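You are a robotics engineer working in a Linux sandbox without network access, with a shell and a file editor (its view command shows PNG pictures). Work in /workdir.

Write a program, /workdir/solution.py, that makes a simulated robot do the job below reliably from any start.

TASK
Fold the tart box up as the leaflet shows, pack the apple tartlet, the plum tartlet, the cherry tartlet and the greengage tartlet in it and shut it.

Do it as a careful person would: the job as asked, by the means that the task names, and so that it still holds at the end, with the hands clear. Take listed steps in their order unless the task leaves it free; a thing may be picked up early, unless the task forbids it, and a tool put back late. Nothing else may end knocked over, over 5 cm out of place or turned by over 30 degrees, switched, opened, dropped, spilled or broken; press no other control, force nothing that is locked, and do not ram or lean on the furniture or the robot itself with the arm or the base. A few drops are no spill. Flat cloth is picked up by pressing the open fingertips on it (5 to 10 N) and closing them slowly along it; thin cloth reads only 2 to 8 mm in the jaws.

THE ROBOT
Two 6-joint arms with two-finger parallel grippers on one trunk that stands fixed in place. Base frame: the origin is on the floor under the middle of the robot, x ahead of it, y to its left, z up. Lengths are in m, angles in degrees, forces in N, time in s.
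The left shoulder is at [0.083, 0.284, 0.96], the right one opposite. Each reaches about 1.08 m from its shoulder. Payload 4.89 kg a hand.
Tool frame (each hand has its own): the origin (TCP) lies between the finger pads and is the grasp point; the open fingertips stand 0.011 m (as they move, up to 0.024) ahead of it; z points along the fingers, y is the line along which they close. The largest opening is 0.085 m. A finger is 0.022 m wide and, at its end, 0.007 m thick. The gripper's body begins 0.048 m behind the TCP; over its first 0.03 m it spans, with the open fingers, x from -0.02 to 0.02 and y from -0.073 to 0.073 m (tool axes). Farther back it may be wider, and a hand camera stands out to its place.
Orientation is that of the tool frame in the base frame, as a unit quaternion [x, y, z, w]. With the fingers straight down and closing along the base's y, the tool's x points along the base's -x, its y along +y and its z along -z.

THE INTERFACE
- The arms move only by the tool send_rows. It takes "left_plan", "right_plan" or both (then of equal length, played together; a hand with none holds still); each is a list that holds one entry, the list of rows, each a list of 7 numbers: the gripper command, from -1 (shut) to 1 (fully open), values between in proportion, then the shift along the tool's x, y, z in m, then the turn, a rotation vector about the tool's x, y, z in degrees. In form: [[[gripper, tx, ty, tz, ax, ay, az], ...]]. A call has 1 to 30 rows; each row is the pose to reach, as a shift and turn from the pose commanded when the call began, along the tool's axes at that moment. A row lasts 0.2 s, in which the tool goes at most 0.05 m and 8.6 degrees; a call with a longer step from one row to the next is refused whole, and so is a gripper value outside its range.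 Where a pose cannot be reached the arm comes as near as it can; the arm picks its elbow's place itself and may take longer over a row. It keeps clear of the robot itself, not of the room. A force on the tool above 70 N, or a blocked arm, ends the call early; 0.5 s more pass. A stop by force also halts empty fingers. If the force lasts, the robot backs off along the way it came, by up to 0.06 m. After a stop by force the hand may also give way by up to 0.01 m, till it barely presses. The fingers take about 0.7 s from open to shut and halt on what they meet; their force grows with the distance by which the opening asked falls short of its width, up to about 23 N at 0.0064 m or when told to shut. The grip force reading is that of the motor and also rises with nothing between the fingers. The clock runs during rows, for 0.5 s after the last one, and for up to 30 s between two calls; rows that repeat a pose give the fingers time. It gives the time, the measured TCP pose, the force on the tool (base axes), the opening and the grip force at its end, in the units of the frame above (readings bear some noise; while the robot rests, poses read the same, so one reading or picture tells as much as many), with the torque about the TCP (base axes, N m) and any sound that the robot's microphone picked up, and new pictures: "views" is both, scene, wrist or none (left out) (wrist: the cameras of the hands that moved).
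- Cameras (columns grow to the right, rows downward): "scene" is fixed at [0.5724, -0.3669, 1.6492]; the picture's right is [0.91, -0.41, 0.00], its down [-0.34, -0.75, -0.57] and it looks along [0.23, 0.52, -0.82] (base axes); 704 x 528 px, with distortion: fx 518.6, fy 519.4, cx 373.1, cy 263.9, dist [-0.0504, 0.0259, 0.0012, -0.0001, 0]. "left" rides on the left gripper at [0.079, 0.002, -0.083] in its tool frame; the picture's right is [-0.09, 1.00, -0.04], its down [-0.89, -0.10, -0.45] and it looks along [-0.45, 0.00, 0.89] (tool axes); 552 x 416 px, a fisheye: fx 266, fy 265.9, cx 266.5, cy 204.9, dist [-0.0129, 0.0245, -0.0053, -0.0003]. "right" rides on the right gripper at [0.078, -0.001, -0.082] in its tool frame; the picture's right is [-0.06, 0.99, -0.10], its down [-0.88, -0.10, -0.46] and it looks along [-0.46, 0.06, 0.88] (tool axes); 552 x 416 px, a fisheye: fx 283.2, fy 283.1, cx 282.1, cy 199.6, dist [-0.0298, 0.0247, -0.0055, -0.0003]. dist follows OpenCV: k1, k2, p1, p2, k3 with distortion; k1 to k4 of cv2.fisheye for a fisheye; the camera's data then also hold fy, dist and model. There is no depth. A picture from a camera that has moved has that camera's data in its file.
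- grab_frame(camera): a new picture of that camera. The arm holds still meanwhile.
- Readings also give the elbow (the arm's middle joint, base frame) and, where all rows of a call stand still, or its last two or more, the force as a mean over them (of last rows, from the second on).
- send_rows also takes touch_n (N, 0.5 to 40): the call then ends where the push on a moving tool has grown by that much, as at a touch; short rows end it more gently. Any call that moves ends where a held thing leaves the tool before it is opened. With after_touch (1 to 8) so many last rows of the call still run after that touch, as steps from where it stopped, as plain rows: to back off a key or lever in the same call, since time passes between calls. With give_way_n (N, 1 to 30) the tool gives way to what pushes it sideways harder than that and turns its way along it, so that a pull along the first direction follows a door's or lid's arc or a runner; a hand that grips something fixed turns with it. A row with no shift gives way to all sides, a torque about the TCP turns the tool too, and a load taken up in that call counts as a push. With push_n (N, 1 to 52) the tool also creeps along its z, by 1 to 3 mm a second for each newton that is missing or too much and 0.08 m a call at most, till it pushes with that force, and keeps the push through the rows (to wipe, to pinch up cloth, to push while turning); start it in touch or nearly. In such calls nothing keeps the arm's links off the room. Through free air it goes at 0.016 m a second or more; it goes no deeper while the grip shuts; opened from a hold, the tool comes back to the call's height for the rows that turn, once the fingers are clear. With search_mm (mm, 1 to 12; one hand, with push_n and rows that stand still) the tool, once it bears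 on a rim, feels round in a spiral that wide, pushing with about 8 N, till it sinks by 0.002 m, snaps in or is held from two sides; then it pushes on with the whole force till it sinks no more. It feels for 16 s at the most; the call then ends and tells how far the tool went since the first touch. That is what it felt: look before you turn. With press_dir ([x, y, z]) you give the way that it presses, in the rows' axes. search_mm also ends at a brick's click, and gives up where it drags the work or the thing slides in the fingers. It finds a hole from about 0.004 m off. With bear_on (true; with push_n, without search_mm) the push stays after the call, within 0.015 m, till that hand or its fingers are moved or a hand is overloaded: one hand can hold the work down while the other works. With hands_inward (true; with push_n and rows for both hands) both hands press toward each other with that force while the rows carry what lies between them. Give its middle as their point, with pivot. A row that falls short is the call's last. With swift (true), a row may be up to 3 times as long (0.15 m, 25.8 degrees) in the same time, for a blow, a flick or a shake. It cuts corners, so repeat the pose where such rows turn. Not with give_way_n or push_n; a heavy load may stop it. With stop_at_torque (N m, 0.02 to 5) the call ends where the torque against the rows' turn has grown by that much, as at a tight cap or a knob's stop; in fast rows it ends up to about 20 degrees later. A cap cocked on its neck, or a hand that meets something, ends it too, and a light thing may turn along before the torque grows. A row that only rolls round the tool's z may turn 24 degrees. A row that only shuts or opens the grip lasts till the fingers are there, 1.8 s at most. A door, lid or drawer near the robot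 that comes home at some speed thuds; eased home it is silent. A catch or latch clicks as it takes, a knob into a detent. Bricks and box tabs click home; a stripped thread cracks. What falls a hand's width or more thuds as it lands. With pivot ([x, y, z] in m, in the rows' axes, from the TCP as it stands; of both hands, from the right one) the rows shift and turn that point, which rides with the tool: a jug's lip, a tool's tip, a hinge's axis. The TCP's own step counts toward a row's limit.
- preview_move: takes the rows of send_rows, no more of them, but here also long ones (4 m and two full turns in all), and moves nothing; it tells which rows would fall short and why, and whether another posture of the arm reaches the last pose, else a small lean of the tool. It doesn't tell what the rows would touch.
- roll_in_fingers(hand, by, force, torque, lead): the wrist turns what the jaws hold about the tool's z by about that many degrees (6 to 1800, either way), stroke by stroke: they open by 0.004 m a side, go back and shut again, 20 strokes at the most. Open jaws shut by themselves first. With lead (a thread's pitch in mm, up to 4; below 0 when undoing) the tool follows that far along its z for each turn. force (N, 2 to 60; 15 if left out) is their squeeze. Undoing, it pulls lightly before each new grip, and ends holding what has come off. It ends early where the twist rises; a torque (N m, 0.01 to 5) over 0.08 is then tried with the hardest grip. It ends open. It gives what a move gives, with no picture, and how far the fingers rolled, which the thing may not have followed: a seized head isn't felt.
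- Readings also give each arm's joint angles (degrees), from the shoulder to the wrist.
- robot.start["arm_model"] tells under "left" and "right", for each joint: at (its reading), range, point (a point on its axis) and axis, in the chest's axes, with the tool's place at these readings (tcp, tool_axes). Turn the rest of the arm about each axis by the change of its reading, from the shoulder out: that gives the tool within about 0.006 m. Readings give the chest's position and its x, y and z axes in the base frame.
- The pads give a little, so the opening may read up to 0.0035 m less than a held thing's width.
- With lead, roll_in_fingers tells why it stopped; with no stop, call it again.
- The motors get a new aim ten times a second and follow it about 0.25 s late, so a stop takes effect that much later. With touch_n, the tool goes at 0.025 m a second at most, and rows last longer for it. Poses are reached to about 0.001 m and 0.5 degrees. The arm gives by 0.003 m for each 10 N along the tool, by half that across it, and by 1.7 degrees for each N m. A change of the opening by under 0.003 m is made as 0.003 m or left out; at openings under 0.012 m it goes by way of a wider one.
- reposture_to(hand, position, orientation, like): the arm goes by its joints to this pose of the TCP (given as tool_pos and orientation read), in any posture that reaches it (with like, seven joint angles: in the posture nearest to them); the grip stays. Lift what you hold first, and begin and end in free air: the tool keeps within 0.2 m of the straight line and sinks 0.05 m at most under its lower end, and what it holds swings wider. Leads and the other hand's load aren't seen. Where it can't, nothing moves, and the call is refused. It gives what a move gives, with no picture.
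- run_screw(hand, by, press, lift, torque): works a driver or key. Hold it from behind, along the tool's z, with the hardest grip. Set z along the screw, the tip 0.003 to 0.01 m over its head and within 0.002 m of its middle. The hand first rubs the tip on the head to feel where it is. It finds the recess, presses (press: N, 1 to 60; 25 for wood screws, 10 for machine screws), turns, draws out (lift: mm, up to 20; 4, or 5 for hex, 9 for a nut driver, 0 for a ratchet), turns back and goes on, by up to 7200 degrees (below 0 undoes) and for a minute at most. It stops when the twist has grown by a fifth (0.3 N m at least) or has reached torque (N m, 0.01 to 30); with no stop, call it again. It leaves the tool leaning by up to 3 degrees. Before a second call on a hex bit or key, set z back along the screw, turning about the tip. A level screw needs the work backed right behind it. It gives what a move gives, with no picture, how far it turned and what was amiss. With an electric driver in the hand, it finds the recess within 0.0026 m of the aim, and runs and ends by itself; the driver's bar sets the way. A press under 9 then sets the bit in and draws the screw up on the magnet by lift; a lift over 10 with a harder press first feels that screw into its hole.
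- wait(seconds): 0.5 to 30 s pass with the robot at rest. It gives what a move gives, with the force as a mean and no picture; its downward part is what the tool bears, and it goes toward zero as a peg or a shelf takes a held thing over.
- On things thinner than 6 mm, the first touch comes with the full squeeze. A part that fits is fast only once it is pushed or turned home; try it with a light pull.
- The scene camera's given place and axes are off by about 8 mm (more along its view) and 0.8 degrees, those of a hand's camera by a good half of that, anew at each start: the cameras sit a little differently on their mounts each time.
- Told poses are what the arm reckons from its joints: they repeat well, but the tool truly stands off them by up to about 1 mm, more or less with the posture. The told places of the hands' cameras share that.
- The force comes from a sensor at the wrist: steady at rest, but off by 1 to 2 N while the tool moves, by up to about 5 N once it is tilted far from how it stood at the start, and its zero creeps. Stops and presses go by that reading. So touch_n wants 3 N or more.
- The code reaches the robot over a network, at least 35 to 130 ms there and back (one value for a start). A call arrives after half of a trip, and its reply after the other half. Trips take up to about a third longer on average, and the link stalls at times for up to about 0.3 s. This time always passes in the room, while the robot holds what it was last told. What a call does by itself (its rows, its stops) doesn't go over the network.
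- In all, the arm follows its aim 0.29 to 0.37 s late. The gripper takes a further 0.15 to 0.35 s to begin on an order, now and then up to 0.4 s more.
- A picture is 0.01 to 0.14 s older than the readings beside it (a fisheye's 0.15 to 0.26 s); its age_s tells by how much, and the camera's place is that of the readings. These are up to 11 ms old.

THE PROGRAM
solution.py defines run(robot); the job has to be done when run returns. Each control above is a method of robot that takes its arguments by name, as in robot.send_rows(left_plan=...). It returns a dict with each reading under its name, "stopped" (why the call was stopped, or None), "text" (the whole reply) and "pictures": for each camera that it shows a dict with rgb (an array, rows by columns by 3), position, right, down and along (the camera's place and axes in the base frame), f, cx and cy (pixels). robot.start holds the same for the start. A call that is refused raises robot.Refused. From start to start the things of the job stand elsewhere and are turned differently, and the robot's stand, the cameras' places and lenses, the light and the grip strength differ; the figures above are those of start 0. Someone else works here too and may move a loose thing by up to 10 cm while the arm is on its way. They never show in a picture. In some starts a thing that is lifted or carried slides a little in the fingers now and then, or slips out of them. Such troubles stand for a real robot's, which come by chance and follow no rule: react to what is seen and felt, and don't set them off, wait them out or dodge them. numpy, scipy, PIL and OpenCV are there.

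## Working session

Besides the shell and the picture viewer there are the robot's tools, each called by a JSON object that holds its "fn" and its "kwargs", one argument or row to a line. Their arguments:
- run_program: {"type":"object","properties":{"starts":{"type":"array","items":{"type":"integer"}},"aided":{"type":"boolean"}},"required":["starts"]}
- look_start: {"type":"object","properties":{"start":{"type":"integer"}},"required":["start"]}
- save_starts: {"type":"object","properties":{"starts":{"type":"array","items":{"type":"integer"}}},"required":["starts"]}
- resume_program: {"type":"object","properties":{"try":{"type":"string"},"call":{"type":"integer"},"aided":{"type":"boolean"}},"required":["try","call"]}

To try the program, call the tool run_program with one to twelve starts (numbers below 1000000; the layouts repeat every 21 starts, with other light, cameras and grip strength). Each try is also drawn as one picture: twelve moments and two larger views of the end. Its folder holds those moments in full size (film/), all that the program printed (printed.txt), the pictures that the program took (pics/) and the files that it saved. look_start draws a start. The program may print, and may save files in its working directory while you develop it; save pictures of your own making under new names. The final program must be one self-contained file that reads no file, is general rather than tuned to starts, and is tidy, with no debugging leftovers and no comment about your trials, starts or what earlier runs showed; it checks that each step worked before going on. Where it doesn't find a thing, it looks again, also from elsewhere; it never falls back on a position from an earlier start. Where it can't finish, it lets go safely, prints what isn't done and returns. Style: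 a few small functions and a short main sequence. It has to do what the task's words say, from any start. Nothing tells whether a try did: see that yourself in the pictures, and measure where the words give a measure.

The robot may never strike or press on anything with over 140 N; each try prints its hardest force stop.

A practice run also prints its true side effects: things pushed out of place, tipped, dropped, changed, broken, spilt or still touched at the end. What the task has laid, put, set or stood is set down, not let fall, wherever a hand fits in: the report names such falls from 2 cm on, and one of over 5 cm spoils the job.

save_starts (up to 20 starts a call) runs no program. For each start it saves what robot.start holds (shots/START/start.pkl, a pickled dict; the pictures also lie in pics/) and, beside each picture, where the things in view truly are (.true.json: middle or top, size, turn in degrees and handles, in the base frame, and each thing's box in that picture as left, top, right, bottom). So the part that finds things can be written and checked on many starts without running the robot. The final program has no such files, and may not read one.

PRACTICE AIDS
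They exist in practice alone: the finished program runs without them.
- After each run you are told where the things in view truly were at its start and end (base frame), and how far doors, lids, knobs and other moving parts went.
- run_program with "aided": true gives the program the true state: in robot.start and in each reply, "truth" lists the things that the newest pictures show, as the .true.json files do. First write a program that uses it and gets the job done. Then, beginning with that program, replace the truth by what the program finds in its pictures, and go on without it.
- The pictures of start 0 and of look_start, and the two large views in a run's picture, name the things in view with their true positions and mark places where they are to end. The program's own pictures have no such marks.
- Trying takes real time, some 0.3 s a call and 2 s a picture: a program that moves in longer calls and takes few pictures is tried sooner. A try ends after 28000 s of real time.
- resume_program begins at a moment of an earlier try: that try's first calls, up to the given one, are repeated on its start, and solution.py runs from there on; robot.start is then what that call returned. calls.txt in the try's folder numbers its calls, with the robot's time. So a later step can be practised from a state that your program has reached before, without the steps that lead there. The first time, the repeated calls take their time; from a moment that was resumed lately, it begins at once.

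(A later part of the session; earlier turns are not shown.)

{"fn": "run_program", "kwargs": {
  "starts": [1,2,3,4,5,6,7,8,9,11],
  "aided": true
}}

```text
start 1: the program ran to its end; ended at 850 s after 353 calls; force stops 0; side effects: none; picture: runs/047_start1/film.png
truly, at the start (base frame, m): tart box middle [0.801, 0.137, 0.748], turned -11.0 degrees; apple tartlet middle [0.872, -0.253, 0.768], turned -177.0 degrees; tart box inside top [0.801, 0.139, 0.75], turned -11.0 degrees; plum tartlet middle [0.765, -0.242, 0.768], turned 140.0 degrees; cherry tartlet middle [0.813, -0.329, 0.768], turned 28.0 degrees; greengage tartlet middle [0.814, -0.16, 0.768], turned -129.0 degrees; tart box left side middle [0.698, 0.157, 0.748], turned to -0.0 degrees (shut 90.0, open 0.0); tart box left front ear middle [0.677, 0.049, 0.748], turned to -0.0 degrees (shut 90.0, open 0.0); tart box left back ear middle [0.719, 0.264, 0.748], turned to 0.0 degrees (shut 90.0, open 0.0); pastry board middle [0.816, -0.241, 0.753], turned -43.0 degrees; tart box front wall middle [0.78, 0.029, 0.748], turned to -0.0 degrees (shut 90.0, open 0.0); tart box wall top middle [0.775, 0.001, 0.748], turned to -0.0 degrees (shut 90.0, open 0.0); tart box inner wall middle [0.769, -0.027, 0.748], turned to -0.0 degrees (shut 90.0, open 0.0); tart box back wall middle [0.822, 0.245, 0.748], turned to -0.0 degrees (shut 90.0, open 0.0); tart box left lid wing middle [0.749, 0.369, 0.748], turned to 0.0 degrees (shut 90.0, open 0.0)
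truly, at the end (base frame, m): tart box middle [0.667, 0.109, 0.748], turned 15.0 degrees; apple tartlet middle [0.872, -0.253, 0.768], turned -177.0 degrees; tart box inside top [0.666, 0.11, 0.75], turned 15.0 degrees; plum tartlet middle [0.63, 0.131, 0.76], turned 110.0 degrees; cherry tartlet middle [0.642, 0.073, 0.76], turned 97.0 degrees; greengage tartlet middle [0.686, 0.147, 0.76], turned 107.0 degrees; tart box wall top middle [0.687, 0.03, 0.799], turned to 89.4 degrees (shut 90.0, open 0.0); tart box right side middle [0.743, 0.129, 0.774], turned to 89.3 degrees (shut 90.0, open 0.0); tart box inner wall middle [0.686, 0.034, 0.774], turned to 89.8 degrees (shut 90.0, open 0.0); tart box front wall middle [0.688, 0.027, 0.774], turned to 89.4 degrees (shut 90.0, open 0.0); tart box right front ear middle [0.736, 0.043, 0.774], turned to 89.6 degrees (shut 90.0, open 0.0); tart box left front ear middle [0.639, 0.018, 0.774], turned to 89.6 degrees (shut 90.0, open 0.0); tart box left side middle [0.59, 0.088, 0.774], turned to 89.3 degrees (shut 90.0, open 0.0); tart box right back ear middle [0.694, 0.202, 0.774], turned to 84.9 degrees (shut 90.0, open 0.0); tart box left back ear middle [0.596, 0.176, 0.774], turned to 84.7 degrees (shut 90.0, open 0.0); tart box back wall middle [0.639, 0.213, 0.759], turned to 23.7 degrees (shut 90.0, open 0.0)
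truly, parts that move: tart box left side turns from 90 (shut) to 0 (open) degrees: -0 at the start, -1 to 134.7 on the way, 89.3 at the end; tart box left front ear turns from 90 (shut) to 0 (open) degrees: -0 at the start, -0.9 to 144.2 on the way, 89.6 at the end; tart box left back ear turns from 90 (shut) to 0 (open) degrees: 0 at the start, -0.9 to 145.1 on the way, 84.7 at the end; tart box front wall turns from 90 (shut) to 0 (open) degrees: -0 at the start, -0 to 91.7 on the way, 89.4 at the end; tart box wall top turns from 90 (shut) to 0 (open) degrees: -0 at the start, -0.5 to 90.1 on the way, 89.4 at the end; tart box inner wall turns from 90 (shut) to 0 (open) degrees: -0 at the start, -0.9 to 120.9 on the way, 89.8 at the end; tart box back wall turns from 90 (shut) to 0 (open) degrees: -0 at the start, -0.1 to 89.9 on the way, 23.7 at the end; tart box left lid wing turns from 90 (shut) to 0 (open) degrees: 0 at the start, 0 to 144.2 on the way, 84.2 at the end

start 2: the program ran to its end; ended at 805 s after 313 calls; force stops 0; side effects: none; picture: runs/047_start2/film.png
truly, at the start (base frame, m): tart box middle [0.796, 0.131, 0.747], turned 15.0 degrees; apple tartlet middle [0.872, -0.261, 0.769], turned 123.0 degrees; tart box inside top [0.796, 0.133, 0.748], turned 15.0 degrees; plum tartlet middle [0.818, -0.388, 0.769], turned 68.0 degrees; cherry tartlet middle [0.898, -0.338, 0.769], turned -4.0 degrees; greengage tartlet middle [0.785, -0.304, 0.769], turned 113.0 degrees; tart box left side middle [0.696, 0.103, 0.747], turned to -0.0 degrees (shut 90.0, open 0.0); tart box left back ear middle [0.667, 0.208, 0.747], turned to 0.0 degrees (shut 90.0, open 0.0); tart box left front ear middle [0.725, -0.003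, 0.747], turned to -0.0 degrees (shut 90.0, open 0.0); tart box left lid wing middle [0.648, 0.315, 0.747], turned to 0.0 degrees (shut 90.0, open 0.0); tart box back wall middle [0.767, 0.237, 0.747], turned to -0.0 degrees (shut 90.0, open 0.0); tart box front wall middle [0.826, 0.025, 0.747], turned to -0.0 degrees (shut 90.0, open 0.0); tart box wall top middle [0.833, -0.003, 0.747], turned to -0.0 degrees (shut 90.0, open 0.0); tart box lid middle [0.739, 0.337, 0.747], turned to 0.0 degrees (shut 90.0, open 0.0); pastry board middle [0.859, -0.312, 0.752], turned -66.0 degrees; tart box inner wall middle [0.841, -0.03, 0.747], turned to 0.0 degrees (shut 90.0, open 0.0)
truly, at the end (base frame, m): tart box middle [0.741, 0.084, 0.747], turned -4.0 degrees; apple tartlet middle [0.872, -0.261, 0.769], turned 123.0 degrees; tart box inside top [0.741, 0.086, 0.748], turned -4.0 degrees; plum tartlet middle [0.818, -0.388, 0.769], turned 68.0 degrees; cherry tartlet middle [0.898, -0.338, 0.769], turned -4.0 degrees; greengage tartlet middle [0.785, -0.304, 0.769], turned 113.0 degrees; tart box wall top middle [0.736, 0.003, 0.798], turned to 93.3 degrees (shut 90.0, open 0.0); tart box front wall middle [0.735, 0.0, 0.772], turned to 89.5 degrees (shut 90.0, open 0.0); tart box inner wall middle [0.736, 0.007, 0.772], turned to 85.9 degrees (shut 90.0, open 0.0); tart box right side middle [0.82, 0.079, 0.772], turned to 89.8 degrees (shut 90.0, open 0.0); tart box left front ear middle [0.686, 0.006, 0.772], turned to 89.6 degrees (shut 90.0, open 0.0); tart box lid flap middle [0.756, 0.335, 0.865], turned to 103.3 degrees (shut 90.0, open 0.0); tart box left side middle [0.662, 0.089, 0.772], turned to 89.8 degrees (shut 90.0, open 0.0); tart box right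 back ear middle [0.796, 0.164, 0.772], turned to 84.6 degrees (shut 90.0, open 0.0); tart box left back ear middle [0.695, 0.17, 0.772], turned to 84.6 degrees (shut 90.0, open 0.0); tart box back wall middle [0.747, 0.19, 0.76], turned to 29.9 degrees (shut 90.0, open 0.0)
truly, parts that move: tart box left side turns from 90 (shut) to 0 (open) degrees: -0 at the start, -1.7 to 134.2 on the way, 89.8 at the end; tart box left back ear turns from 90 (shut) to 0 (open) degrees: 0 at the start, -0.2 to 145.3 on the way, 84.6 at the end; tart box left front ear turns from 90 (shut) to 0 (open) degrees: -0 at the start, -0.2 to 143.9 on the way, 89.6 at the end; tart box left lid wing turns from 90 (shut) to 0 (open) degrees: 0 at the start, 0 to 143.5 on the way, 83.9 at the end; tart box back wall turns from 90 (shut) to 0 (open) degrees: -0 at the start, -0.1 to 90.5 on the way, 29.9 at the end; tart box front wall turns from 90 (shut) to 0 (open) degrees: -0 at the start, -0 to 91 on the way, 89.5 at the end; tart box wall top turns from 90 (shut) to 0 (open) degrees: -0 at the start, -0 to 94 on the way, 93.3 at the end; tart box lid turns from 90 (shut) to 0 (open) degrees: 0 at the start, -0.5 to 1.5 on the way, -0.5 at the end

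start 3: the program ran to its end; ended at 307 s after 108 calls; force stops 0; side effects: tart board was pushed out of place; picture: runs/047_start3/film.png
truly, at the start (base frame, m): tart box middle [0.806, -0.045, 0.743], turned 47.0 degrees; apple tartlet middle [0.753, -0.342, 0.765], turned -92.0 degrees; tart box inside top [0.805, -0.044, 0.745], turned 47.0 degrees; plum tartlet middle [0.718, -0.234, 0.765], turned 122.0 degrees; cherry tartlet middle [0.643, -0.266, 0.765], turned -14.0 degrees; greengage tartlet middle [0.664, -0.351, 0.765], turned 101.0 degrees; tart box left lid wing middle [0.583, 0.036, 0.743], turned to 0.0 degrees (shut 90.0, open 0.0); tart box left back ear middle [0.655, -0.046, 0.743], turned to 0.0 degrees (shut 90.0, open 0.0); tart box lid middle [0.65, 0.102, 0.743], turned to -0.0 degrees (shut 90.0, open 0.0); tart box lid flap middle [0.578, 0.171, 0.743], turned to -0.0 degrees (shut 90.0, open 0.0); pastry board middle [0.705, -0.286, 0.748], turned -166.0 degrees; tart box back wall middle [0.726, 0.031, 0.743], turned to -0.0 degrees (shut 90.0, open 0.0); tart box left side middle [0.734, -0.121, 0.743], turned to -0.0 degrees (shut 90.0, open 0.0); tart box right lid wing middle [0.712, 0.173, 0.743], turned to 0.0 degrees (shut 90.0, open 0.0); tart box right back ear middle [0.798, 0.106, 0.743], turned to 0.0 degrees (shut 90.0, open 0.0); tart box right side middle [0.878, 0.031, 0.743], turned to -0.0 degrees (shut 90.0, open 0.0)
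truly, at the end (base frame, m): tart box middle [0.765, -0.098, 0.743], turned 38.0 degrees; apple tartlet middle [0.732, -0.36, 0.765], turned -74.0 degrees; tart box inside top [0.764, -0.097, 0.745], turned 38.0 degrees; plum tartlet middle [0.665, -0.269, 0.765], turned 140.0 degrees; cherry tartlet middle [0.604, -0.321, 0.765], turned 4.0 degrees; greengage tartlet middle [0.65, -0.395, 0.765], turned 119.0 degrees; tart box right back ear middle [0.781, 0.052, 0.743], turned to 0.0 degrees (shut 90.0, open 0.0); tart box right side middle [0.848, -0.034, 0.743], turned to -0.0 degrees (shut 90.0, open 0.0); tart box back wall middle [0.698, -0.011, 0.743], turned to -0.0 degrees (shut 90.0, open 0.0); tart box right lid wing middle [0.707, 0.132, 0.743], turned to -0.0 degrees (shut 90.0, open 0.0); tart box right front ear middle [0.915, -0.122, 0.743], turned to 0.0 degrees (shut 90.0, open 0.0); tart box lid middle [0.635, 0.072, 0.743], turned to -0.0 degrees (shut 90.0, open 0.0); tart box front wall middle [0.832, -0.185, 0.743], turned to 0.0 degrees (shut 90.0, open 0.0); tart box wall top middle [0.849, -0.208, 0.743], turned to -0.0 degrees (shut 90.0, open 0.0); tart box left back ear middle [0.616, -0.075, 0.743], turned to 0.0 degrees (shut 90.0, open 0.0); tart box left side middle [0.682, -0.162, 0.743], turned to 0.0 degrees (shut 90.0, open 0.0)
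truly, parts that move: tart box left lid wing turns from 90 (shut) to 0 (open) degrees: 0 at the start, 0 to 0 on the way, -0 at the end; tart box left back ear turns from 90 (shut) to 0 (open) degrees: 0 at the start, 0 to 0 on the way, 0 at the end; tart box lid turns from 90 (shut) to 0 (open) degrees: -0 at the start, -0 to -0 on the way, -0 at the end; tart box lid flap turns from 90 (shut) to 0 (open) degrees: -0 at the start, -0 to -0 on the way, 0 at the end; tart box back wall turns from 90 (shut) to 0 (open) degrees: -0 at the start, -0 to -0 on the way, -0 at the end; tart box left side turns from 90 (shut) to 0 (open) degrees: -0 at the start, -0 to -0 on the way, 0 at the end; tart box right lid wing turns from 90 (shut) to 0 (open) degrees: 0 at the start, 0 to 0 on the way, -0 at the end; tart box right back ear turns from 90 (shut) to 0 (open) degrees: 0 at the start, 0 to 0 on the way, 0 at the end

start 4: the program ran to its end; ended at 727 s after 298 calls; force stops 1, the hardest at 78 N; side effects: tart box lid is still touched; apple tartlet was dropped, not set down; apple tartlet was let fall 6 cm into its place; picture: runs/047_start4/film.png
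truly, at the start (base frame, m): tart box middle [0.811, 0.059, 0.734], turned -12.0 degrees; apple tartlet middle [0.901, -0.302, 0.754], turned -109.0 degrees; tart box inside top [0.812, 0.061, 0.736], turned -12.0 degrees; plum tartlet middle [0.857, -0.192, 0.754], turned -71.0 degrees; cherry tartlet middle [0.774, -0.299, 0.754], turned 151.0 degrees; greengage tartlet middle [0.766, -0.233, 0.754], turned -67.0 degrees; tart box left back ear middle [0.732, 0.188, 0.734], turned to 0.0 degrees (shut 90.0, open 0.0); tart box left side middle [0.709, 0.081, 0.734], turned to -0.0 degrees (shut 90.0, open 0.0); tart box left lid wing middle [0.766, 0.292, 0.734], turned to 0.0 degrees (shut 90.0, open 0.0); tart box left front ear middle [0.686, -0.026, 0.734], turned to -0.0 degrees (shut 90.0, open 0.0); tart box back wall middle [0.835, 0.166, 0.734], turned to -0.0 degrees (shut 90.0, open 0.0); tart box lid middle [0.857, 0.268, 0.734], turned to 0.0 degrees (shut 90.0, open 0.0); tart box inner wall middle [0.776, -0.104, 0.734], turned to 0.0 degrees (shut 90.0, open 0.0); pastry board middle [0.835, -0.253, 0.738], turned 97.0 degrees; tart box wall top middle [0.782, -0.076, 0.734], turned to -0.0 degrees (shut 90.0, open 0.0); tart box front wall middle [0.788, -0.048, 0.734], turned to -0.0 degrees (shut 90.0, open 0.0)
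truly, at the end (base frame, m): tart box middle [0.712, 0.066, 0.734], turned -5.0 degrees; apple tartlet middle [0.741, 0.03, 0.746], turned 21.0 degrees; tart box inside top [0.712, 0.068, 0.736], turned -5.0 degrees; plum tartlet middle [0.746, 0.094, 0.746], turned -113.0 degrees; cherry tartlet middle [0.677, 0.038, 0.746], turned -164.0 degrees; greengage tartlet middle [0.686, 0.1, 0.746], turned -122.0 degrees; tart box wall top middle [0.705, -0.015, 0.785], turned to 90.6 degrees (shut 90.0, open 0.0); tart box front wall middle [0.705, -0.018, 0.76], turned to 89.4 degrees (shut 90.0, open 0.0); tart box lid flap middle [0.709, 0.03, 0.881], turned to 103.2 degrees (shut 90.0, open 0.0); tart box lid middle [0.714, 0.096, 0.842], turned to 45.6 degrees (shut 90.0, open 0.0); tart box right lid wing middle [0.789, 0.074, 0.831], turned to 85.4 degrees (shut 90.0, open 0.0); tart box left lid wing middle [0.637, 0.086, 0.831], turned to 85.5 degrees (shut 90.0, open 0.0); tart box right side middle [0.791, 0.06, 0.76], turned to 89.2 degrees (shut 90.0, open 0.0); tart box left side middle [0.633, 0.073, 0.76], turned to 89.3 degrees (shut 90.0, open 0.0); tart box back wall middle [0.719, 0.151, 0.76], turned to 88.6 degrees (shut 90.0, open 0.0); tart box right back ear middle [0.769, 0.143, 0.76], turned to 89.5 degrees (shut 90.0, open 0.0)
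truly, parts that move: tart box left back ear turns from 90 (shut) to 0 (open) degrees: 0 at the start, -0.4 to 143.6 on the way, 84.1 at the end; tart box left side turns from 90 (shut) to 0 (open) degrees: -0 at the start, -0 to 134.4 on the way, 89.3 at the end; tart box left lid wing turns from 90 (shut) to 0 (open) degrees: 0 at the start, 0 to 143.2 on the way, 85.5 at the end; tart box left front ear turns from 90 (shut) to 0 (open) degrees: -0 at the start, -0.4 to 144.1 on the way, 89.6 at the end; tart box back wall turns from 90 (shut) to 0 (open) degrees: -0 at the start, -0.1 to 90.3 on the way, 88.6 at the end; tart box lid turns from 90 (shut) to 0 (open) degrees: 0 at the start, -1.2 to 45.8 on the way, 45.6 at the end; tart box inner wall turns from 90 (shut) to 0 (open) degrees: 0 at the start, -2.2 to 125.2 on the way, 88.6 at the end; tart box wall top turns from 90 (shut) to 0 (open) degrees: -0 at the start, -0 to 94.1 on the way, 90.6 at the end

start 5: the program ran to its end; ended at 1005 s after 388 calls; force stops 0; side effects: tart box hangs over the edge; picture: runs/047_start5/film.png
truly, at the start (base frame, m): tart box middle [0.812, 0.378, 0.737], turned 23.0 degrees; apple tartlet middle [0.953, 0.02, 0.757], turned 134.0 degrees; tart box inside top [0.812, 0.38, 0.738], turned 23.0 degrees; plum tartlet middle [1.022, 0.0, 0.757], turned -158.0 degrees; cherry tartlet middle [0.903, -0.041, 0.757], turned -2.0 degrees; greengage tartlet middle [0.955, -0.125, 0.757], turned 21.0 degrees; tart box left side middle [0.716, 0.338, 0.737], turned to -0.0 degrees (shut 90.0, open 0.0); tart box left back ear middle [0.674, 0.439, 0.737], turned to 0.0 degrees (shut 90.0, open 0.0); tart box left front ear middle [0.759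, 0.237, 0.737], turned to -0.0 degrees (shut 90.0, open 0.0); tart box left lid wing middle [0.641, 0.542, 0.737], turned to 0.0 degrees (shut 90.0, open 0.0); tart box back wall middle [0.77, 0.48, 0.737], turned to -0.0 degrees (shut 90.0, open 0.0); tart box front wall middle [0.855, 0.277, 0.737], turned to -0.0 degrees (shut 90.0, open 0.0); tart box wall top middle [0.866, 0.251, 0.737], turned to -0.0 degrees (shut 90.0, open 0.0); tart box inner wall middle [0.877, 0.224, 0.737], turned to -0.0 degrees (shut 90.0, open 0.0); tart box lid middle [0.729, 0.576, 0.737], turned to -0.0 degrees (shut 90.0, open 0.0)
truly, at the end (base frame, m): tart box middle [0.781, 0.093, 0.737], turned 6.0 degrees; apple tartlet middle [0.806, 0.129, 0.749], turned 132.0 degrees; tart box inside top [0.78, 0.094, 0.738], turned 6.0 degrees; plum tartlet middle [0.819, 0.065, 0.761], turned -139.0 degrees; cherry tartlet middle [0.747, 0.124, 0.749], turned 43.0 degrees; greengage tartlet middle [0.752, 0.061, 0.749], turned -169.0 degrees; tart box wall top middle [0.789, 0.012, 0.788], turned to 89.4 degrees (shut 90.0, open 0.0); tart box inner wall middle [0.788, 0.016, 0.762], turned to 89.8 degrees (shut 90.0, open 0.0); tart box front wall middle [0.789, 0.009, 0.762], turned to 89.4 degrees (shut 90.0, open 0.0); tart box right side middle [0.859, 0.101, 0.762], turned to 89.3 degrees (shut 90.0, open 0.0); pastry board middle [0.958, -0.037, 0.741], turned -40.0 degrees; tart box lid flap middle [0.757, 0.334, 0.867], turned to 103.3 degrees (shut 90.0, open 0.0); tart box left side middle [0.702, 0.085, 0.762], turned to 89.3 degrees (shut 90.0, open 0.0); tart box right back ear middle [0.823, 0.181, 0.762], turned to 84.7 degrees (shut 90.0, open 0.0); tart box left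 back ear middle [0.722, 0.171, 0.762], turned to 84.5 degrees (shut 90.0, open 0.0); tart box back wall middle [0.77, 0.198, 0.751], turned to 34.0 degrees (shut 90.0, open 0.0)
truly, parts that move: tart box left side turns from 90 (shut) to 0 (open) degrees: -0 at the start, -1.9 to 133.6 on the way, 89.3 at the end; tart box left back ear turns from 90 (shut) to 0 (open) degrees: 0 at the start, 0 to 144.4 on the way, 84.5 at the end; tart box left front ear turns from 90 (shut) to 0 (open) degrees: -0 at the start, -0 to 142.7 on the way, 89.6 at the end; tart box left lid wing turns from 90 (shut) to 0 (open) degrees: 0 at the start, -2.1 to 143.8 on the way, 84.1 at the end; tart box back wall turns from 90 (shut) to 0 (open) degrees: -0 at the start, -0.1 to 90.5 on the way, 34 at the end; tart box front wall turns from 90 (shut) to 0 (open) degrees: -0 at the start, -0.1 to 91.2 on the way, 89.4 at the end; tart box wall top turns from 90 (shut) to 0 (open) degrees: -0 at the start, -0 to 89.8 on the way, 89.4 at the end; tart box inner wall turns from 90 (shut) to 0 (open) degrees: -0 at the start, -1.8 to 124.2 on the way, 89.8 at the end

start 6: the program ran to its end; ended at 303 s after 124 calls; force stops 1, the hardest at 71 N; side effects: tart box is still touched; tart box inner is still touched; picture: runs/047_start6/film.png
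truly, at the start (base frame, m): tart box middle [0.814, 0.111, 0.737], turned 0.0 degrees; apple tartlet middle [0.748, -0.185, 0.758], turned 106.0 degrees; tart box inside top [0.814, 0.113, 0.739], turned 0.0 degrees; plum tartlet middle [0.852, -0.193, 0.758], turned -134.0 degrees; cherry tartlet middle [0.84, -0.28, 0.758], turned 82.0 degrees; greengage tartlet middle [0.753, -0.28, 0.758], turned -70.0 degrees; tart box left side middle [0.709, 0.111, 0.737], turned to -0.0 degrees (shut 90.0, open 0.0); tart box left back ear middle [0.71, 0.221, 0.737], turned to 0.0 degrees (shut 90.0, open 0.0); tart box left front ear middle [0.708, 0.001, 0.737], turned to -0.0 degrees (shut 90.0, open 0.0); pastry board middle [0.805, -0.246, 0.741], turned 6.0 degrees; tart box left lid wing middle [0.721, 0.329, 0.737], turned to 0.0 degrees (shut 90.0, open 0.0); tart box back wall middle [0.814, 0.221, 0.737], turned to -0.0 degrees (shut 90.0, open 0.0); tart box front wall middle [0.813, 0.001, 0.737], turned to -0.0 degrees (shut 90.0, open 0.0); tart box wall top middle [0.813, -0.028, 0.737], turned to -0.0 degrees (shut 90.0, open 0.0); tart box inner wall middle [0.813, -0.056, 0.737], turned to -0.0 degrees (shut 90.0, open 0.0); tart box lid middle [0.815, 0.325, 0.737], turned to 0.0 degrees (shut 90.0, open 0.0)
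truly, at the end (base frame, m): tart box middle [0.771, 0.192, 0.737], turned 1.0 degrees; apple tartlet middle [0.748, -0.185, 0.758], turned 106.0 degrees; tart box inside top [0.771, 0.194, 0.739], turned 1.0 degrees; plum tartlet middle [0.852, -0.193, 0.758], turned -134.0 degrees; cherry tartlet middle [0.84, -0.28, 0.758], turned 82.0 degrees; greengage tartlet middle [0.753, -0.28, 0.758], turned -70.0 degrees; tart box inner wall middle [0.773, 0.083, 0.815], turned to 21.3 degrees (shut 90.0, open 0.0); tart box wall top middle [0.773, 0.085, 0.787], turned to 1.1 degrees (shut 90.0, open 0.0); tart box back wall middle [0.769, 0.302, 0.737], turned to 0.2 degrees (shut 90.0, open 0.0); tart box right back ear middle [0.828, 0.276, 0.769], turned to 84.9 degrees (shut 90.0, open 0.0); tart box left back ear middle [0.712, 0.275, 0.769], turned to 83.9 degrees (shut 90.0, open 0.0); tart box front wall middle [0.773, 0.097, 0.76], turned to 65.4 degrees (shut 90.0, open 0.0); tart box right front ear middle [0.83, 0.109, 0.769], turned to 83.7 degrees (shut 90.0, open 0.0); tart box left front ear middle [0.715, 0.107, 0.769], turned to 82.6 degrees (shut 90.0, open 0.0); tart box right side middle [0.857, 0.193, 0.762], turned to 74.4 degrees (shut 90.0, open 0.0); tart box left side middle [0.686, 0.191, 0.762], turned to 76.2 degrees (shut 90.0, open 0.0)
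truly, parts that move: tart box left side turns from 90 (shut) to 0 (open) degrees: -0 at the start, -0 to 134.4 on the way, 76.2 at the end; tart box left back ear turns from 90 (shut) to 0 (open) degrees: 0 at the start, -0.4 to 143.9 on the way, 83.9 at the end; tart box left front ear turns from 90 (shut) to 0 (open) degrees: -0 at the start, -0.4 to 141.6 on the way, 82.6 at the end; tart box left lid wing turns from 90 (shut) to 0 (open) degrees: 0 at the start, 0 to 0 on the way, 0 at the end; tart box back wall turns from 90 (shut) to 0 (open) degrees: -0 at the start, -0 to 2.4 on the way, 0.2 at the end; tart box front wall turns from 90 (shut) to 0 (open) degrees: -0 at the start, -0.1 to 90 on the way, 65.4 at the end; tart box wall top turns from 90 (shut) to 0 (open) degrees: -0 at the start, -2.8 to 10.6 on the way, 1.1 at the end; tart box inner wall turns from 90 (shut) to 0 (open) degrees: -0 at the start, -0 to 67.3 on the way, 21.3 at the end

start 7: the program ran to its end; ended at 772 s after 294 calls; force stops 0; side effects: none; picture: runs/047_start7/film.png
truly, at the start (base frame, m): tart box middle [0.757, 0.136, 0.75], turned 30.0 degrees; apple tartlet middle [0.98, -0.234, 0.771], turned 63.0 degrees; tart box inside top [0.756, 0.137, 0.751], turned 30.0 degrees; plum tartlet middle [0.997, -0.337, 0.771], turned 178.0 degrees; cherry tartlet middle [0.879, -0.252, 0.771], turned 62.0 degrees; greengage tartlet middle [0.879, -0.333, 0.771], turned -138.0 degrees; tart box left back ear middle [0.612, 0.179, 0.75], turned to 0.0 degrees (shut 90.0, open 0.0); tart box left side middle [0.666, 0.084, 0.75], turned to -0.0 degrees (shut 90.0, open 0.0); tart box left lid wing middle [0.567, 0.278, 0.75], turned to 0.0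 degrees (shut 90.0, open 0.0); tart box back wall middle [0.703, 0.231, 0.75], turned to -0.0 degrees (shut 90.0, open 0.0); tart box left front ear middle [0.72, -0.012, 0.75], turned to -0.0 degrees (shut 90.0, open 0.0); tart box lid middle [0.651, 0.322, 0.75], turned to -0.0 degrees (shut 90.0, open 0.0); tart box front wall middle [0.811, 0.04, 0.75], turned to -0.0 degrees (shut 90.0, open 0.0); tart box lid flap middle [0.602, 0.409, 0.75], turned to 0.0 degrees (shut 90.0, open 0.0); tart box right back ear middle [0.794, 0.282, 0.75], turned to 0.0 degrees (shut 90.0, open 0.0); tart box wall top middle [0.825, 0.015, 0.75], turned to -0.0 degrees (shut 90.0, open 0.0)
truly, at the end (base frame, m): tart box middle [0.74, 0.049, 0.75], turned 2.0 degrees; apple tartlet middle [0.98, -0.234, 0.771], turned 63.0 degrees; tart box inside top [0.74, 0.05, 0.751], turned 2.0 degrees; plum tartlet middle [0.997, -0.337, 0.771], turned 178.0 degrees; cherry tartlet middle [0.879, -0.252, 0.771], turned 62.0 degrees; greengage tartlet middle [0.928, -0.308, 0.771], turned -139.0 degrees; tart box right back ear middle [0.788, 0.133, 0.775], turned to 85.3 degrees (shut 90.0, open 0.0); tart box right lid wing middle [0.811, 0.24, 0.835], turned to 83.0 degrees (shut 90.0, open 0.0); tart box right side middle [0.819, 0.051, 0.775], turned to 90.0 degrees (shut 90.0, open 0.0); tart box back wall middle [0.736, 0.155, 0.763], turned to 31.8 degrees (shut 90.0, open 0.0); tart box lid middle [0.734, 0.244, 0.817], turned to -1.2 degrees (shut 90.0, open 0.0); tart box left back ear middle [0.687, 0.13, 0.775], turned to 85.0 degrees (shut 90.0, open 0.0); tart box lid flap middle [0.732, 0.298, 0.872], turned to 103.2 degrees (shut 90.0, open 0.0); tart box left lid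 wing middle [0.657, 0.235, 0.835], turned to 82.4 degrees (shut 90.0, open 0.0); tart box wall top middle [0.742, -0.032, 0.8], turned to 93.0 degrees (shut 90.0, open 0.0); tart box right front ear middle [0.792, -0.031, 0.775], turned to 89.6 degrees (shut 90.0, open 0.0)
truly, parts that move: tart box left back ear turns from 90 (shut) to 0 (open) degrees: 0 at the start, -1 to 144.9 on the way, 85 at the end; tart box left side turns from 90 (shut) to 0 (open) degrees: -0 at the start, -0.2 to 134.7 on the way, 89.8 at the end; tart box left lid wing turns from 90 (shut) to 0 (open) degrees: 0 at the start, 0 to 141.2 on the way, 82.4 at the end; tart box back wall turns from 90 (shut) to 0 (open) degrees: -0 at the start, -0.1 to 90.5 on the way, 31.8 at the end; tart box left front ear turns from 90 (shut) to 0 (open) degrees: -0 at the start, -1 to 142.9 on the way, 89.6 at the end; tart box lid turns from 90 (shut) to 0 (open) degrees: -0 at the start, -1.2 to 1.7 on the way, -1.2 at the end; tart box front wall turns from 90 (shut) to 0 (open) degrees: -0 at the start, -0 to 92.3 on the way, 89.5 at the end; tart box lid flap turns from 90 (shut) to 0 (open) degrees: 0 at the start, 0 to 172 on the way, 103.2 at the end

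start 8: the program ran to its end; ended at 468 s after 209 calls; force stops 0; side effects: tart box lid is still touched; picture: runs/047_start8/film.png
truly, at the start (base frame, m): tart box middle [0.815, 0.09, 0.734], turned 34.0 degrees; apple tartlet middle [0.9, -0.331, 0.755], turned -69.0 degrees; tart box inside top [0.814, 0.091, 0.736], turned 34.0 degrees; plum tartlet middle [0.881, -0.164, 0.755], turned -128.0 degrees; cherry tartlet middle [0.956, -0.212, 0.755], turned -158.0 degrees; greengage tartlet middle [0.835, -0.28, 0.755], turned -172.0 degrees; tart box left lid wing middle [0.616, 0.219, 0.734], turned to 0.0 degrees (shut 90.0, open 0.0); tart box left back ear middle [0.667, 0.123, 0.734], turned to 0.0 degrees (shut 90.0, open 0.0); tart box lid middle [0.696, 0.268, 0.734], turned to -0.0 degrees (shut 90.0, open 0.0); pastry board middle [0.893, -0.247, 0.739], turned -28.0 degrees; tart box lid flap middle [0.641, 0.351, 0.734], turned to 0.0 degrees (shut 90.0, open 0.0); tart box back wall middle [0.754, 0.181, 0.734], turned to -0.0 degrees (shut 90.0, open 0.0); tart box left side middle [0.727, 0.032, 0.734], turned to 0.0 degrees (shut 90.0, open 0.0); tart box right lid wing middle [0.773, 0.323, 0.734], turned to 0.0 degrees (shut 90.0, open 0.0); tart box left front ear middle [0.789, -0.06, 0.734], turned to -0.0 degrees (shut 90.0, open 0.0); tart box right back ear middle [0.841, 0.239, 0.734], turned to 0.0 degrees (shut 90.0, open 0.0)
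truly, at the end (base frame, m): tart box middle [0.735, 0.054, 0.779], turned -5.0 degrees; tart box inside top [0.735, 0.056, 0.779], turned -5.0 degrees; tart box lid middle [0.752, 0.255, 0.734], turned to 0.1 degrees (shut 90.0, open 0.0); tart box back wall middle [0.743, 0.15, 0.734], turned to 32.0 degrees (shut 90.0, open 0.0); tart box left lid wing middle [0.658, 0.266, 0.734], turned to 0.2 degrees (shut 90.0, open 0.0); tart box right back ear middle [0.793, 0.134, 0.757], turned to 84.4 degrees (shut 90.0, open 0.0); tart box left back ear middle [0.691, 0.143, 0.757], turned to 83.9 degrees (shut 90.0, open 0.0); tart box right lid wing middle [0.829, 0.251, 0.754], turned to 83.3 degrees (shut 90.0, open 0.0); tart box lid flap middle [0.76, 0.354, 0.734], turned to 0.1 degrees (shut 90.0, open 0.0); tart box right side middle [0.815, 0.061, 0.801], turned to 89.1 degrees (shut 90.0, open 0.0); tart box left side middle [0.657, 0.074, 0.801], turned to 89.1 degrees (shut 90.0, open 0.0); tart box inner wall middle [0.731, 0.002, 0.842], turned to 90.9 degrees (shut 90.0, open 0.0); tart box wall top middle [0.732, 0.012, 0.865], turned to 88.3 degrees (shut 90.0, open 0.0); leaflet middle [1.161, 0.177, 0.866], turned -102.0 degrees
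truly, parts that move: tart box left lid wing turns from 90 (shut) to 0 (open) degrees: 0 at the start, -0.1 to 0.2 on the way, 0.2 at the end; tart box left back ear turns from 90 (shut) to 0 (open) degrees: 0 at the start, 0 to 144.3 on the way, 83.9 at the end; tart box lid turns from 90 (shut) to 0 (open) degrees: -0 at the start, -0.5 to 1.3 on the way, 0.1 at the end; tart box lid flap turns from 90 (shut) to 0 (open) degrees: 0 at the start, 0 to 0.1 on the way, 0.1 at the end; tart box back wall turns from 90 (shut) to 0 (open) degrees: -0 at the start, -0.1 to 90.5 on the way, 32 at the end; tart box left side turns from 90 (shut) to 0 (open) degrees: 0 at the start, 0 to 132.8 on the way, 89.1 at the end; tart box right lid wing turns from 90 (shut) to 0 (open) degrees: 0 at the start, 0 to 142.5 on the way, 83.3 at the end; tart box left front ear turns from 90 (shut) to 0 (open) degrees: -0 at the start, -0 to 142.5 on the way, 89.6 at the end

start 9: the program ran to its end; ended at 764 s after 303 calls; force stops 0; side effects: none; picture: runs/047_start9/film.png
truly, at the start (base frame, m): tart box middle [0.763, 0.236, 0.732], turned -26.0 degrees; apple tartlet middle [0.897, -0.068, 0.753], turned 58.0 degrees; tart box inside top [0.764, 0.237, 0.734], turned -26.0 degrees; plum tartlet middle [0.822, -0.16, 0.753], turned 54.0 degrees; cherry tartlet middle [0.864, -0.228, 0.753], turned -172.0 degrees; greengage tartlet middle [0.938, -0.139, 0.753], turned -103.0 degrees; tart box left side middle [0.669, 0.281, 0.732], turned to -0.0 degrees (shut 90.0, open 0.0); tart box left front ear middle [0.621, 0.182, 0.732], turned to -0.0 degrees (shut 90.0, open 0.0); tart box left back ear middle [0.716, 0.379, 0.732], turned to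 0.0 degrees (shut 90.0, open 0.0); pastry board middle [0.882, -0.139, 0.737], turned -42.0 degrees; tart box front wall middle [0.716, 0.137, 0.732], turned to -0.0 degrees (shut 90.0, open 0.0); tart box wall top middle [0.703, 0.111, 0.732], turned to -0.0 degrees (shut 90.0, open 0.0); tart box back wall middle [0.811, 0.335, 0.732], turned to -0.0 degrees (shut 90.0, open 0.0); tart box inner wall middle [0.691, 0.085, 0.732], turned to 0.0 degrees (shut 90.0, open 0.0); tart box left lid wing middle [0.772, 0.473, 0.732], turned to 0.0 degrees (shut 90.0, open 0.0)
truly, at the end (base frame, m): tart box middle [0.727, 0.025, 0.732], turned 14.0 degrees; apple tartlet middle [0.897, -0.068, 0.753], turned 58.0 degrees; tart box inside top [0.727, 0.027, 0.734], turned 14.0 degrees; plum tartlet middle [0.796, -0.158, 0.753], turned 39.0 degrees; cherry tartlet middle [0.864, -0.228, 0.753], turned -172.0 degrees; greengage tartlet middle [0.938, -0.139, 0.753], turned -103.0 degrees; tart box wall top middle [0.748, -0.053, 0.783], turned to 92.4 degrees (shut 90.0, open 0.0); tart box inner wall middle [0.747, -0.049, 0.758], turned to 86.8 degrees (shut 90.0, open 0.0); tart box lid flap middle [0.663, 0.275, 0.842], turned to 103.1 degrees (shut 90.0, open 0.0); tart box front wall middle [0.748, -0.056, 0.758], turned to 89.5 degrees (shut 90.0, open 0.0); tart box right side middle [0.803, 0.045, 0.758], turned to 91.5 degrees (shut 90.0, open 0.0); tart box left side middle [0.651, 0.006, 0.758], turned to 89.6 degrees (shut 90.0, open 0.0); tart box right back ear middle [0.755, 0.117, 0.757], turned to 87.5 degrees (shut 90.0, open 0.0); tart box left back ear middle [0.658, 0.093, 0.758], turned to 85.0 degrees (shut 90.0, open 0.0); tart box back wall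 middle [0.701, 0.129, 0.744], turned to 28.1 degrees (shut 90.0, open 0.0); tart box right lid wing middle [0.753, 0.233, 0.81], turned to 83.4 degrees (shut 90.0, open 0.0)
truly, parts that move: tart box left side turns from 90 (shut) to 0 (open) degrees: -0 at the start, -0.1 to 134.8 on the way, 89.6 at the end; tart box left front ear turns from 90 (shut) to 0 (open) degrees: -0 at the start, -1.1 to 144.6 on the way, 89.6 at the end; tart box left back ear turns from 90 (shut) to 0 (open) degrees: 0 at the start, -1.1 to 145.5 on the way, 85 at the end; tart box front wall turns from 90 (shut) to 0 (open) degrees: -0 at the start, -0 to 91.5 on the way, 89.5 at the end; tart box wall top turns from 90 (shut) to 0 (open) degrees: -0 at the start, -0.5 to 92.8 on the way, 92.4 at the end; tart box back wall turns from 90 (shut) to 0 (open) degrees: -0 at the start, -0.1 to 90.5 on the way, 28.1 at the end; tart box inner wall turns from 90 (shut) to 0 (open) degrees: 0 at the start, -0.5 to 121.4 on the way, 86.8 at the end; tart box left lid wing turns from 90 (shut) to 0 (open) degrees: 0 at the start, 0 to 144.3 on the way, 84.3 at the end

start 11: the program ran to its end; ended at 1000 s after 349 calls; force stops 0; side effects: none; picture: runs/047_start11/film.png
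truly, at the start (base frame, m): tart box middle [0.791, 0.231, 0.734], turned 173.0 degrees; apple tartlet middle [0.946, -0.165, 0.755], turned -161.0 degrees; tart box inside top [0.791, 0.229, 0.736], turned 173.0 degrees; plum tartlet middle [1.063, -0.243, 0.755], turned 142.0 degrees; cherry tartlet middle [1.013, -0.141, 0.755], turned -121.0 degrees; greengage tartlet middle [1.0, -0.286, 0.755], turned 115.0 degrees; tart box right side middle [0.687, 0.243, 0.734], turned to -0.0 degrees (shut 90.0, open 0.0); tart box right front ear middle [0.7, 0.352, 0.734], turned to -0.0 degrees (shut 90.0, open 0.0); tart box right back ear middle [0.674, 0.134, 0.734], turned to 0.0 degrees (shut 90.0, open 0.0); tart box front wall middle [0.804, 0.34, 0.734], turned to -0.0 degrees (shut 90.0, open 0.0); tart box wall top middle [0.807, 0.368, 0.734], turned to -0.0 degrees (shut 90.0, open 0.0); tart box inner wall middle [0.811, 0.397, 0.734], turned to 0.0 degrees (shut 90.0, open 0.0); tart box back wall middle [0.778, 0.122, 0.734], turned to -0.0 degrees (shut 90.0, open 0.0); tart box right lid wing middle [0.672, 0.026, 0.734], turned to 0.0 degrees (shut 90.0, open 0.0); tart box left side middle [0.895, 0.218, 0.734], turned to -0.0 degrees (shut 90.0, open 0.0); tart box left front ear middle [0.908, 0.327, 0.734], turned to -0.0 degrees (shut 90.0, open 0.0)
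truly, at the end (base frame, m): tart box middle [0.706, 0.065, 0.734], turned 1.0 degrees; apple tartlet middle [0.946, -0.165, 0.755], turned -161.0 degrees; tart box inside top [0.705, 0.067, 0.736], turned 1.0 degrees; plum tartlet middle [1.063, -0.243, 0.755], turned 142.0 degrees; cherry tartlet middle [1.013, -0.141, 0.755], turned -121.0 degrees; greengage tartlet middle [1.0, -0.286, 0.755], turned 115.0 degrees; tart box wall top middle [0.707, -0.016, 0.785], turned to 92.9 degrees (shut 90.0, open 0.0); tart box front wall middle [0.707, -0.019, 0.76], turned to 89.5 degrees (shut 90.0, open 0.0); tart box inner wall middle [0.707, -0.012, 0.76], turned to 86.3 degrees (shut 90.0, open 0.0); tart box right side middle [0.785, 0.067, 0.76], turned to 89.7 degrees (shut 90.0, open 0.0); tart box left front ear middle [0.658, -0.017, 0.76], turned to 89.6 degrees (shut 90.0, open 0.0); tart box lid flap middle [0.7, 0.314, 0.857], turned to 103.3 degrees (shut 90.0, open 0.0); tart box right back ear middle [0.754, 0.15, 0.76], turned to 84.8 degrees (shut 90.0, open 0.0); tart box left side middle [0.626, 0.063, 0.76], turned to 89.7 degrees (shut 90.0, open 0.0); tart box left back ear middle [0.653, 0.147, 0.76], turned to 84.8 degrees (shut 90.0, open 0.0); tart box back wall middle [0.703, 0.171, 0.747], turned to 31.3 degrees (shut 90.0, open 0.0)
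truly, parts that move: tart box right side turns from 90 (shut) to 0 (open) degrees: -0 at the start, -0 to 133.8 on the way, 89.7 at the end; tart box right front ear turns from 90 (shut) to 0 (open) degrees: -0 at the start, -0 to 145 on the way, 89.6 at the end; tart box right back ear turns from 90 (shut) to 0 (open) degrees: 0 at the start, 0 to 145.7 on the way, 84.8 at the end; tart box front wall turns from 90 (shut) to 0 (open) degrees: -0 at the start, -0.1 to 92 on the way, 89.5 at the end; tart box wall top turns from 90 (shut) to 0 (open) degrees: -0 at the start, -1 to 94 on the way, 92.9 at the end; tart box inner wall turns from 90 (shut) to 0 (open) degrees: 0 at the start, -0.7 to 121 on the way, 86.3 at the end; tart box back wall turns from 90 (shut) to 0 (open) degrees: -0 at the start, -1 to 90.5 on the way, 31.3 at the end; tart box right lid wing turns from 90 (shut) to 0 (open) degrees: 0 at the start, 0 to 143.8 on the way, 84.1 at the end
```

```bash
cd /workdir && cat > dev/sum.sh <<'E'
#!/bin/bash
cd /workdir; for d in runs/$1*; do echo "$d pushes $(grep -c ' push ' $d/log.txt) pries $(grep -c ' edge [lr] ' $d/log.txt) grips $(grep -c ' carried ' $d/log.txt) dips $(grep 'ear dip' $d/log.txt | awk '{printf "%.2f ",$6}') shut $(grep 'shut share' $d/log.txt | awk '{printf "%.2f ",$5}')"; grep -E "FAILED|done shut| > " $d/log.txt | grep -v -E "'touch'|click, click'\]|left the tool" | cut -c1-${2:-170} | head -5; done; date
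E
chmod +x dev/sum.sh; dev/sum.sh 047
```

```text
runs/047_start1 pushes 2 pries 6 grips 3 dips 0.36 0.62 0.37 0.42  shut 
#350 850s FAILED pack Trouble('the tartlets could not all be set in the box') 
runs/047_start11 pushes 6 pries 6 grips 0 dips 0.18 0.29 0.29 0.33  shut 
#346 1000s FAILED pack Trouble('the tartlets could not all be set in the box') 
runs/047_start2 pushes 2 pries 6 grips 0 dips 0.36 0.59 0.30 0.35  shut 
#310 805s FAILED pack Trouble('the tartlets could not all be set in the box') 
runs/047_start3 pushes 16 pries 0 grips 0 dips  shut 
#105 307s FAILED lay_out Trouble('the blank could not be brought within reach of both hands') 
runs/047_start4 pushes 1 pries 6 grips 4 dips 0.27 0.40 0.33 0.40  shut 
#295 727s    > ['stops so far: 1, the hardest at 78 N', 'stopped in row 17 (left hand): the force on the tool passed its limit at 78 N (the readings are from after the st
#295 727s FAILED shut_lid Trouble('the left hand was stopped in row 17 (left hand): the force on the tool passed its limit at 78 N (the readings are from after the stop);
runs/047_start5 pushes 4 pries 6 grips 5 dips 0.46 0.46 0.37 0.40  shut 
#385 1005s FAILED pack Trouble('the tartlets could not all be set in the box') 
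runs/047_start6 pushes 2 pries 6 grips 0 dips 0.33 0.54 0.32 0.39  shut 
#121 303s    > ['stops so far: 1, the hardest at 71 N', 'stopped in row 3 (left hand): the force on the tool passed its limit at 71 N (the readings are from after the sto
#121 303s FAILED raise_front Trouble('the right hand was stopped in row 3 (left hand): the force on the tool passed its limit at 71 N (the readings are from after the sto
runs/047_start7 pushes 1 pries 6 grips 0 dips 0.33 0.45 0.30 0.34  shut 
#291 772s FAILED pack Trouble('the tartlets could not all be set in the box') 
runs/047_start8 pushes 2 pries 8 grips 0 dips 0.35 0.33 0.33 0.38  shut 
#206 467s FAILED fold_lid_panels Trouble('a panel slips off the fingers') 
runs/047_start9 pushes 1 pries 6 grips 2 dips 0.34 0.46 0.30 0.32  shut 
#300 763s FAILED pack Trouble('the box cannot be made out') 
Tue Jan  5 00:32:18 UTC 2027
```

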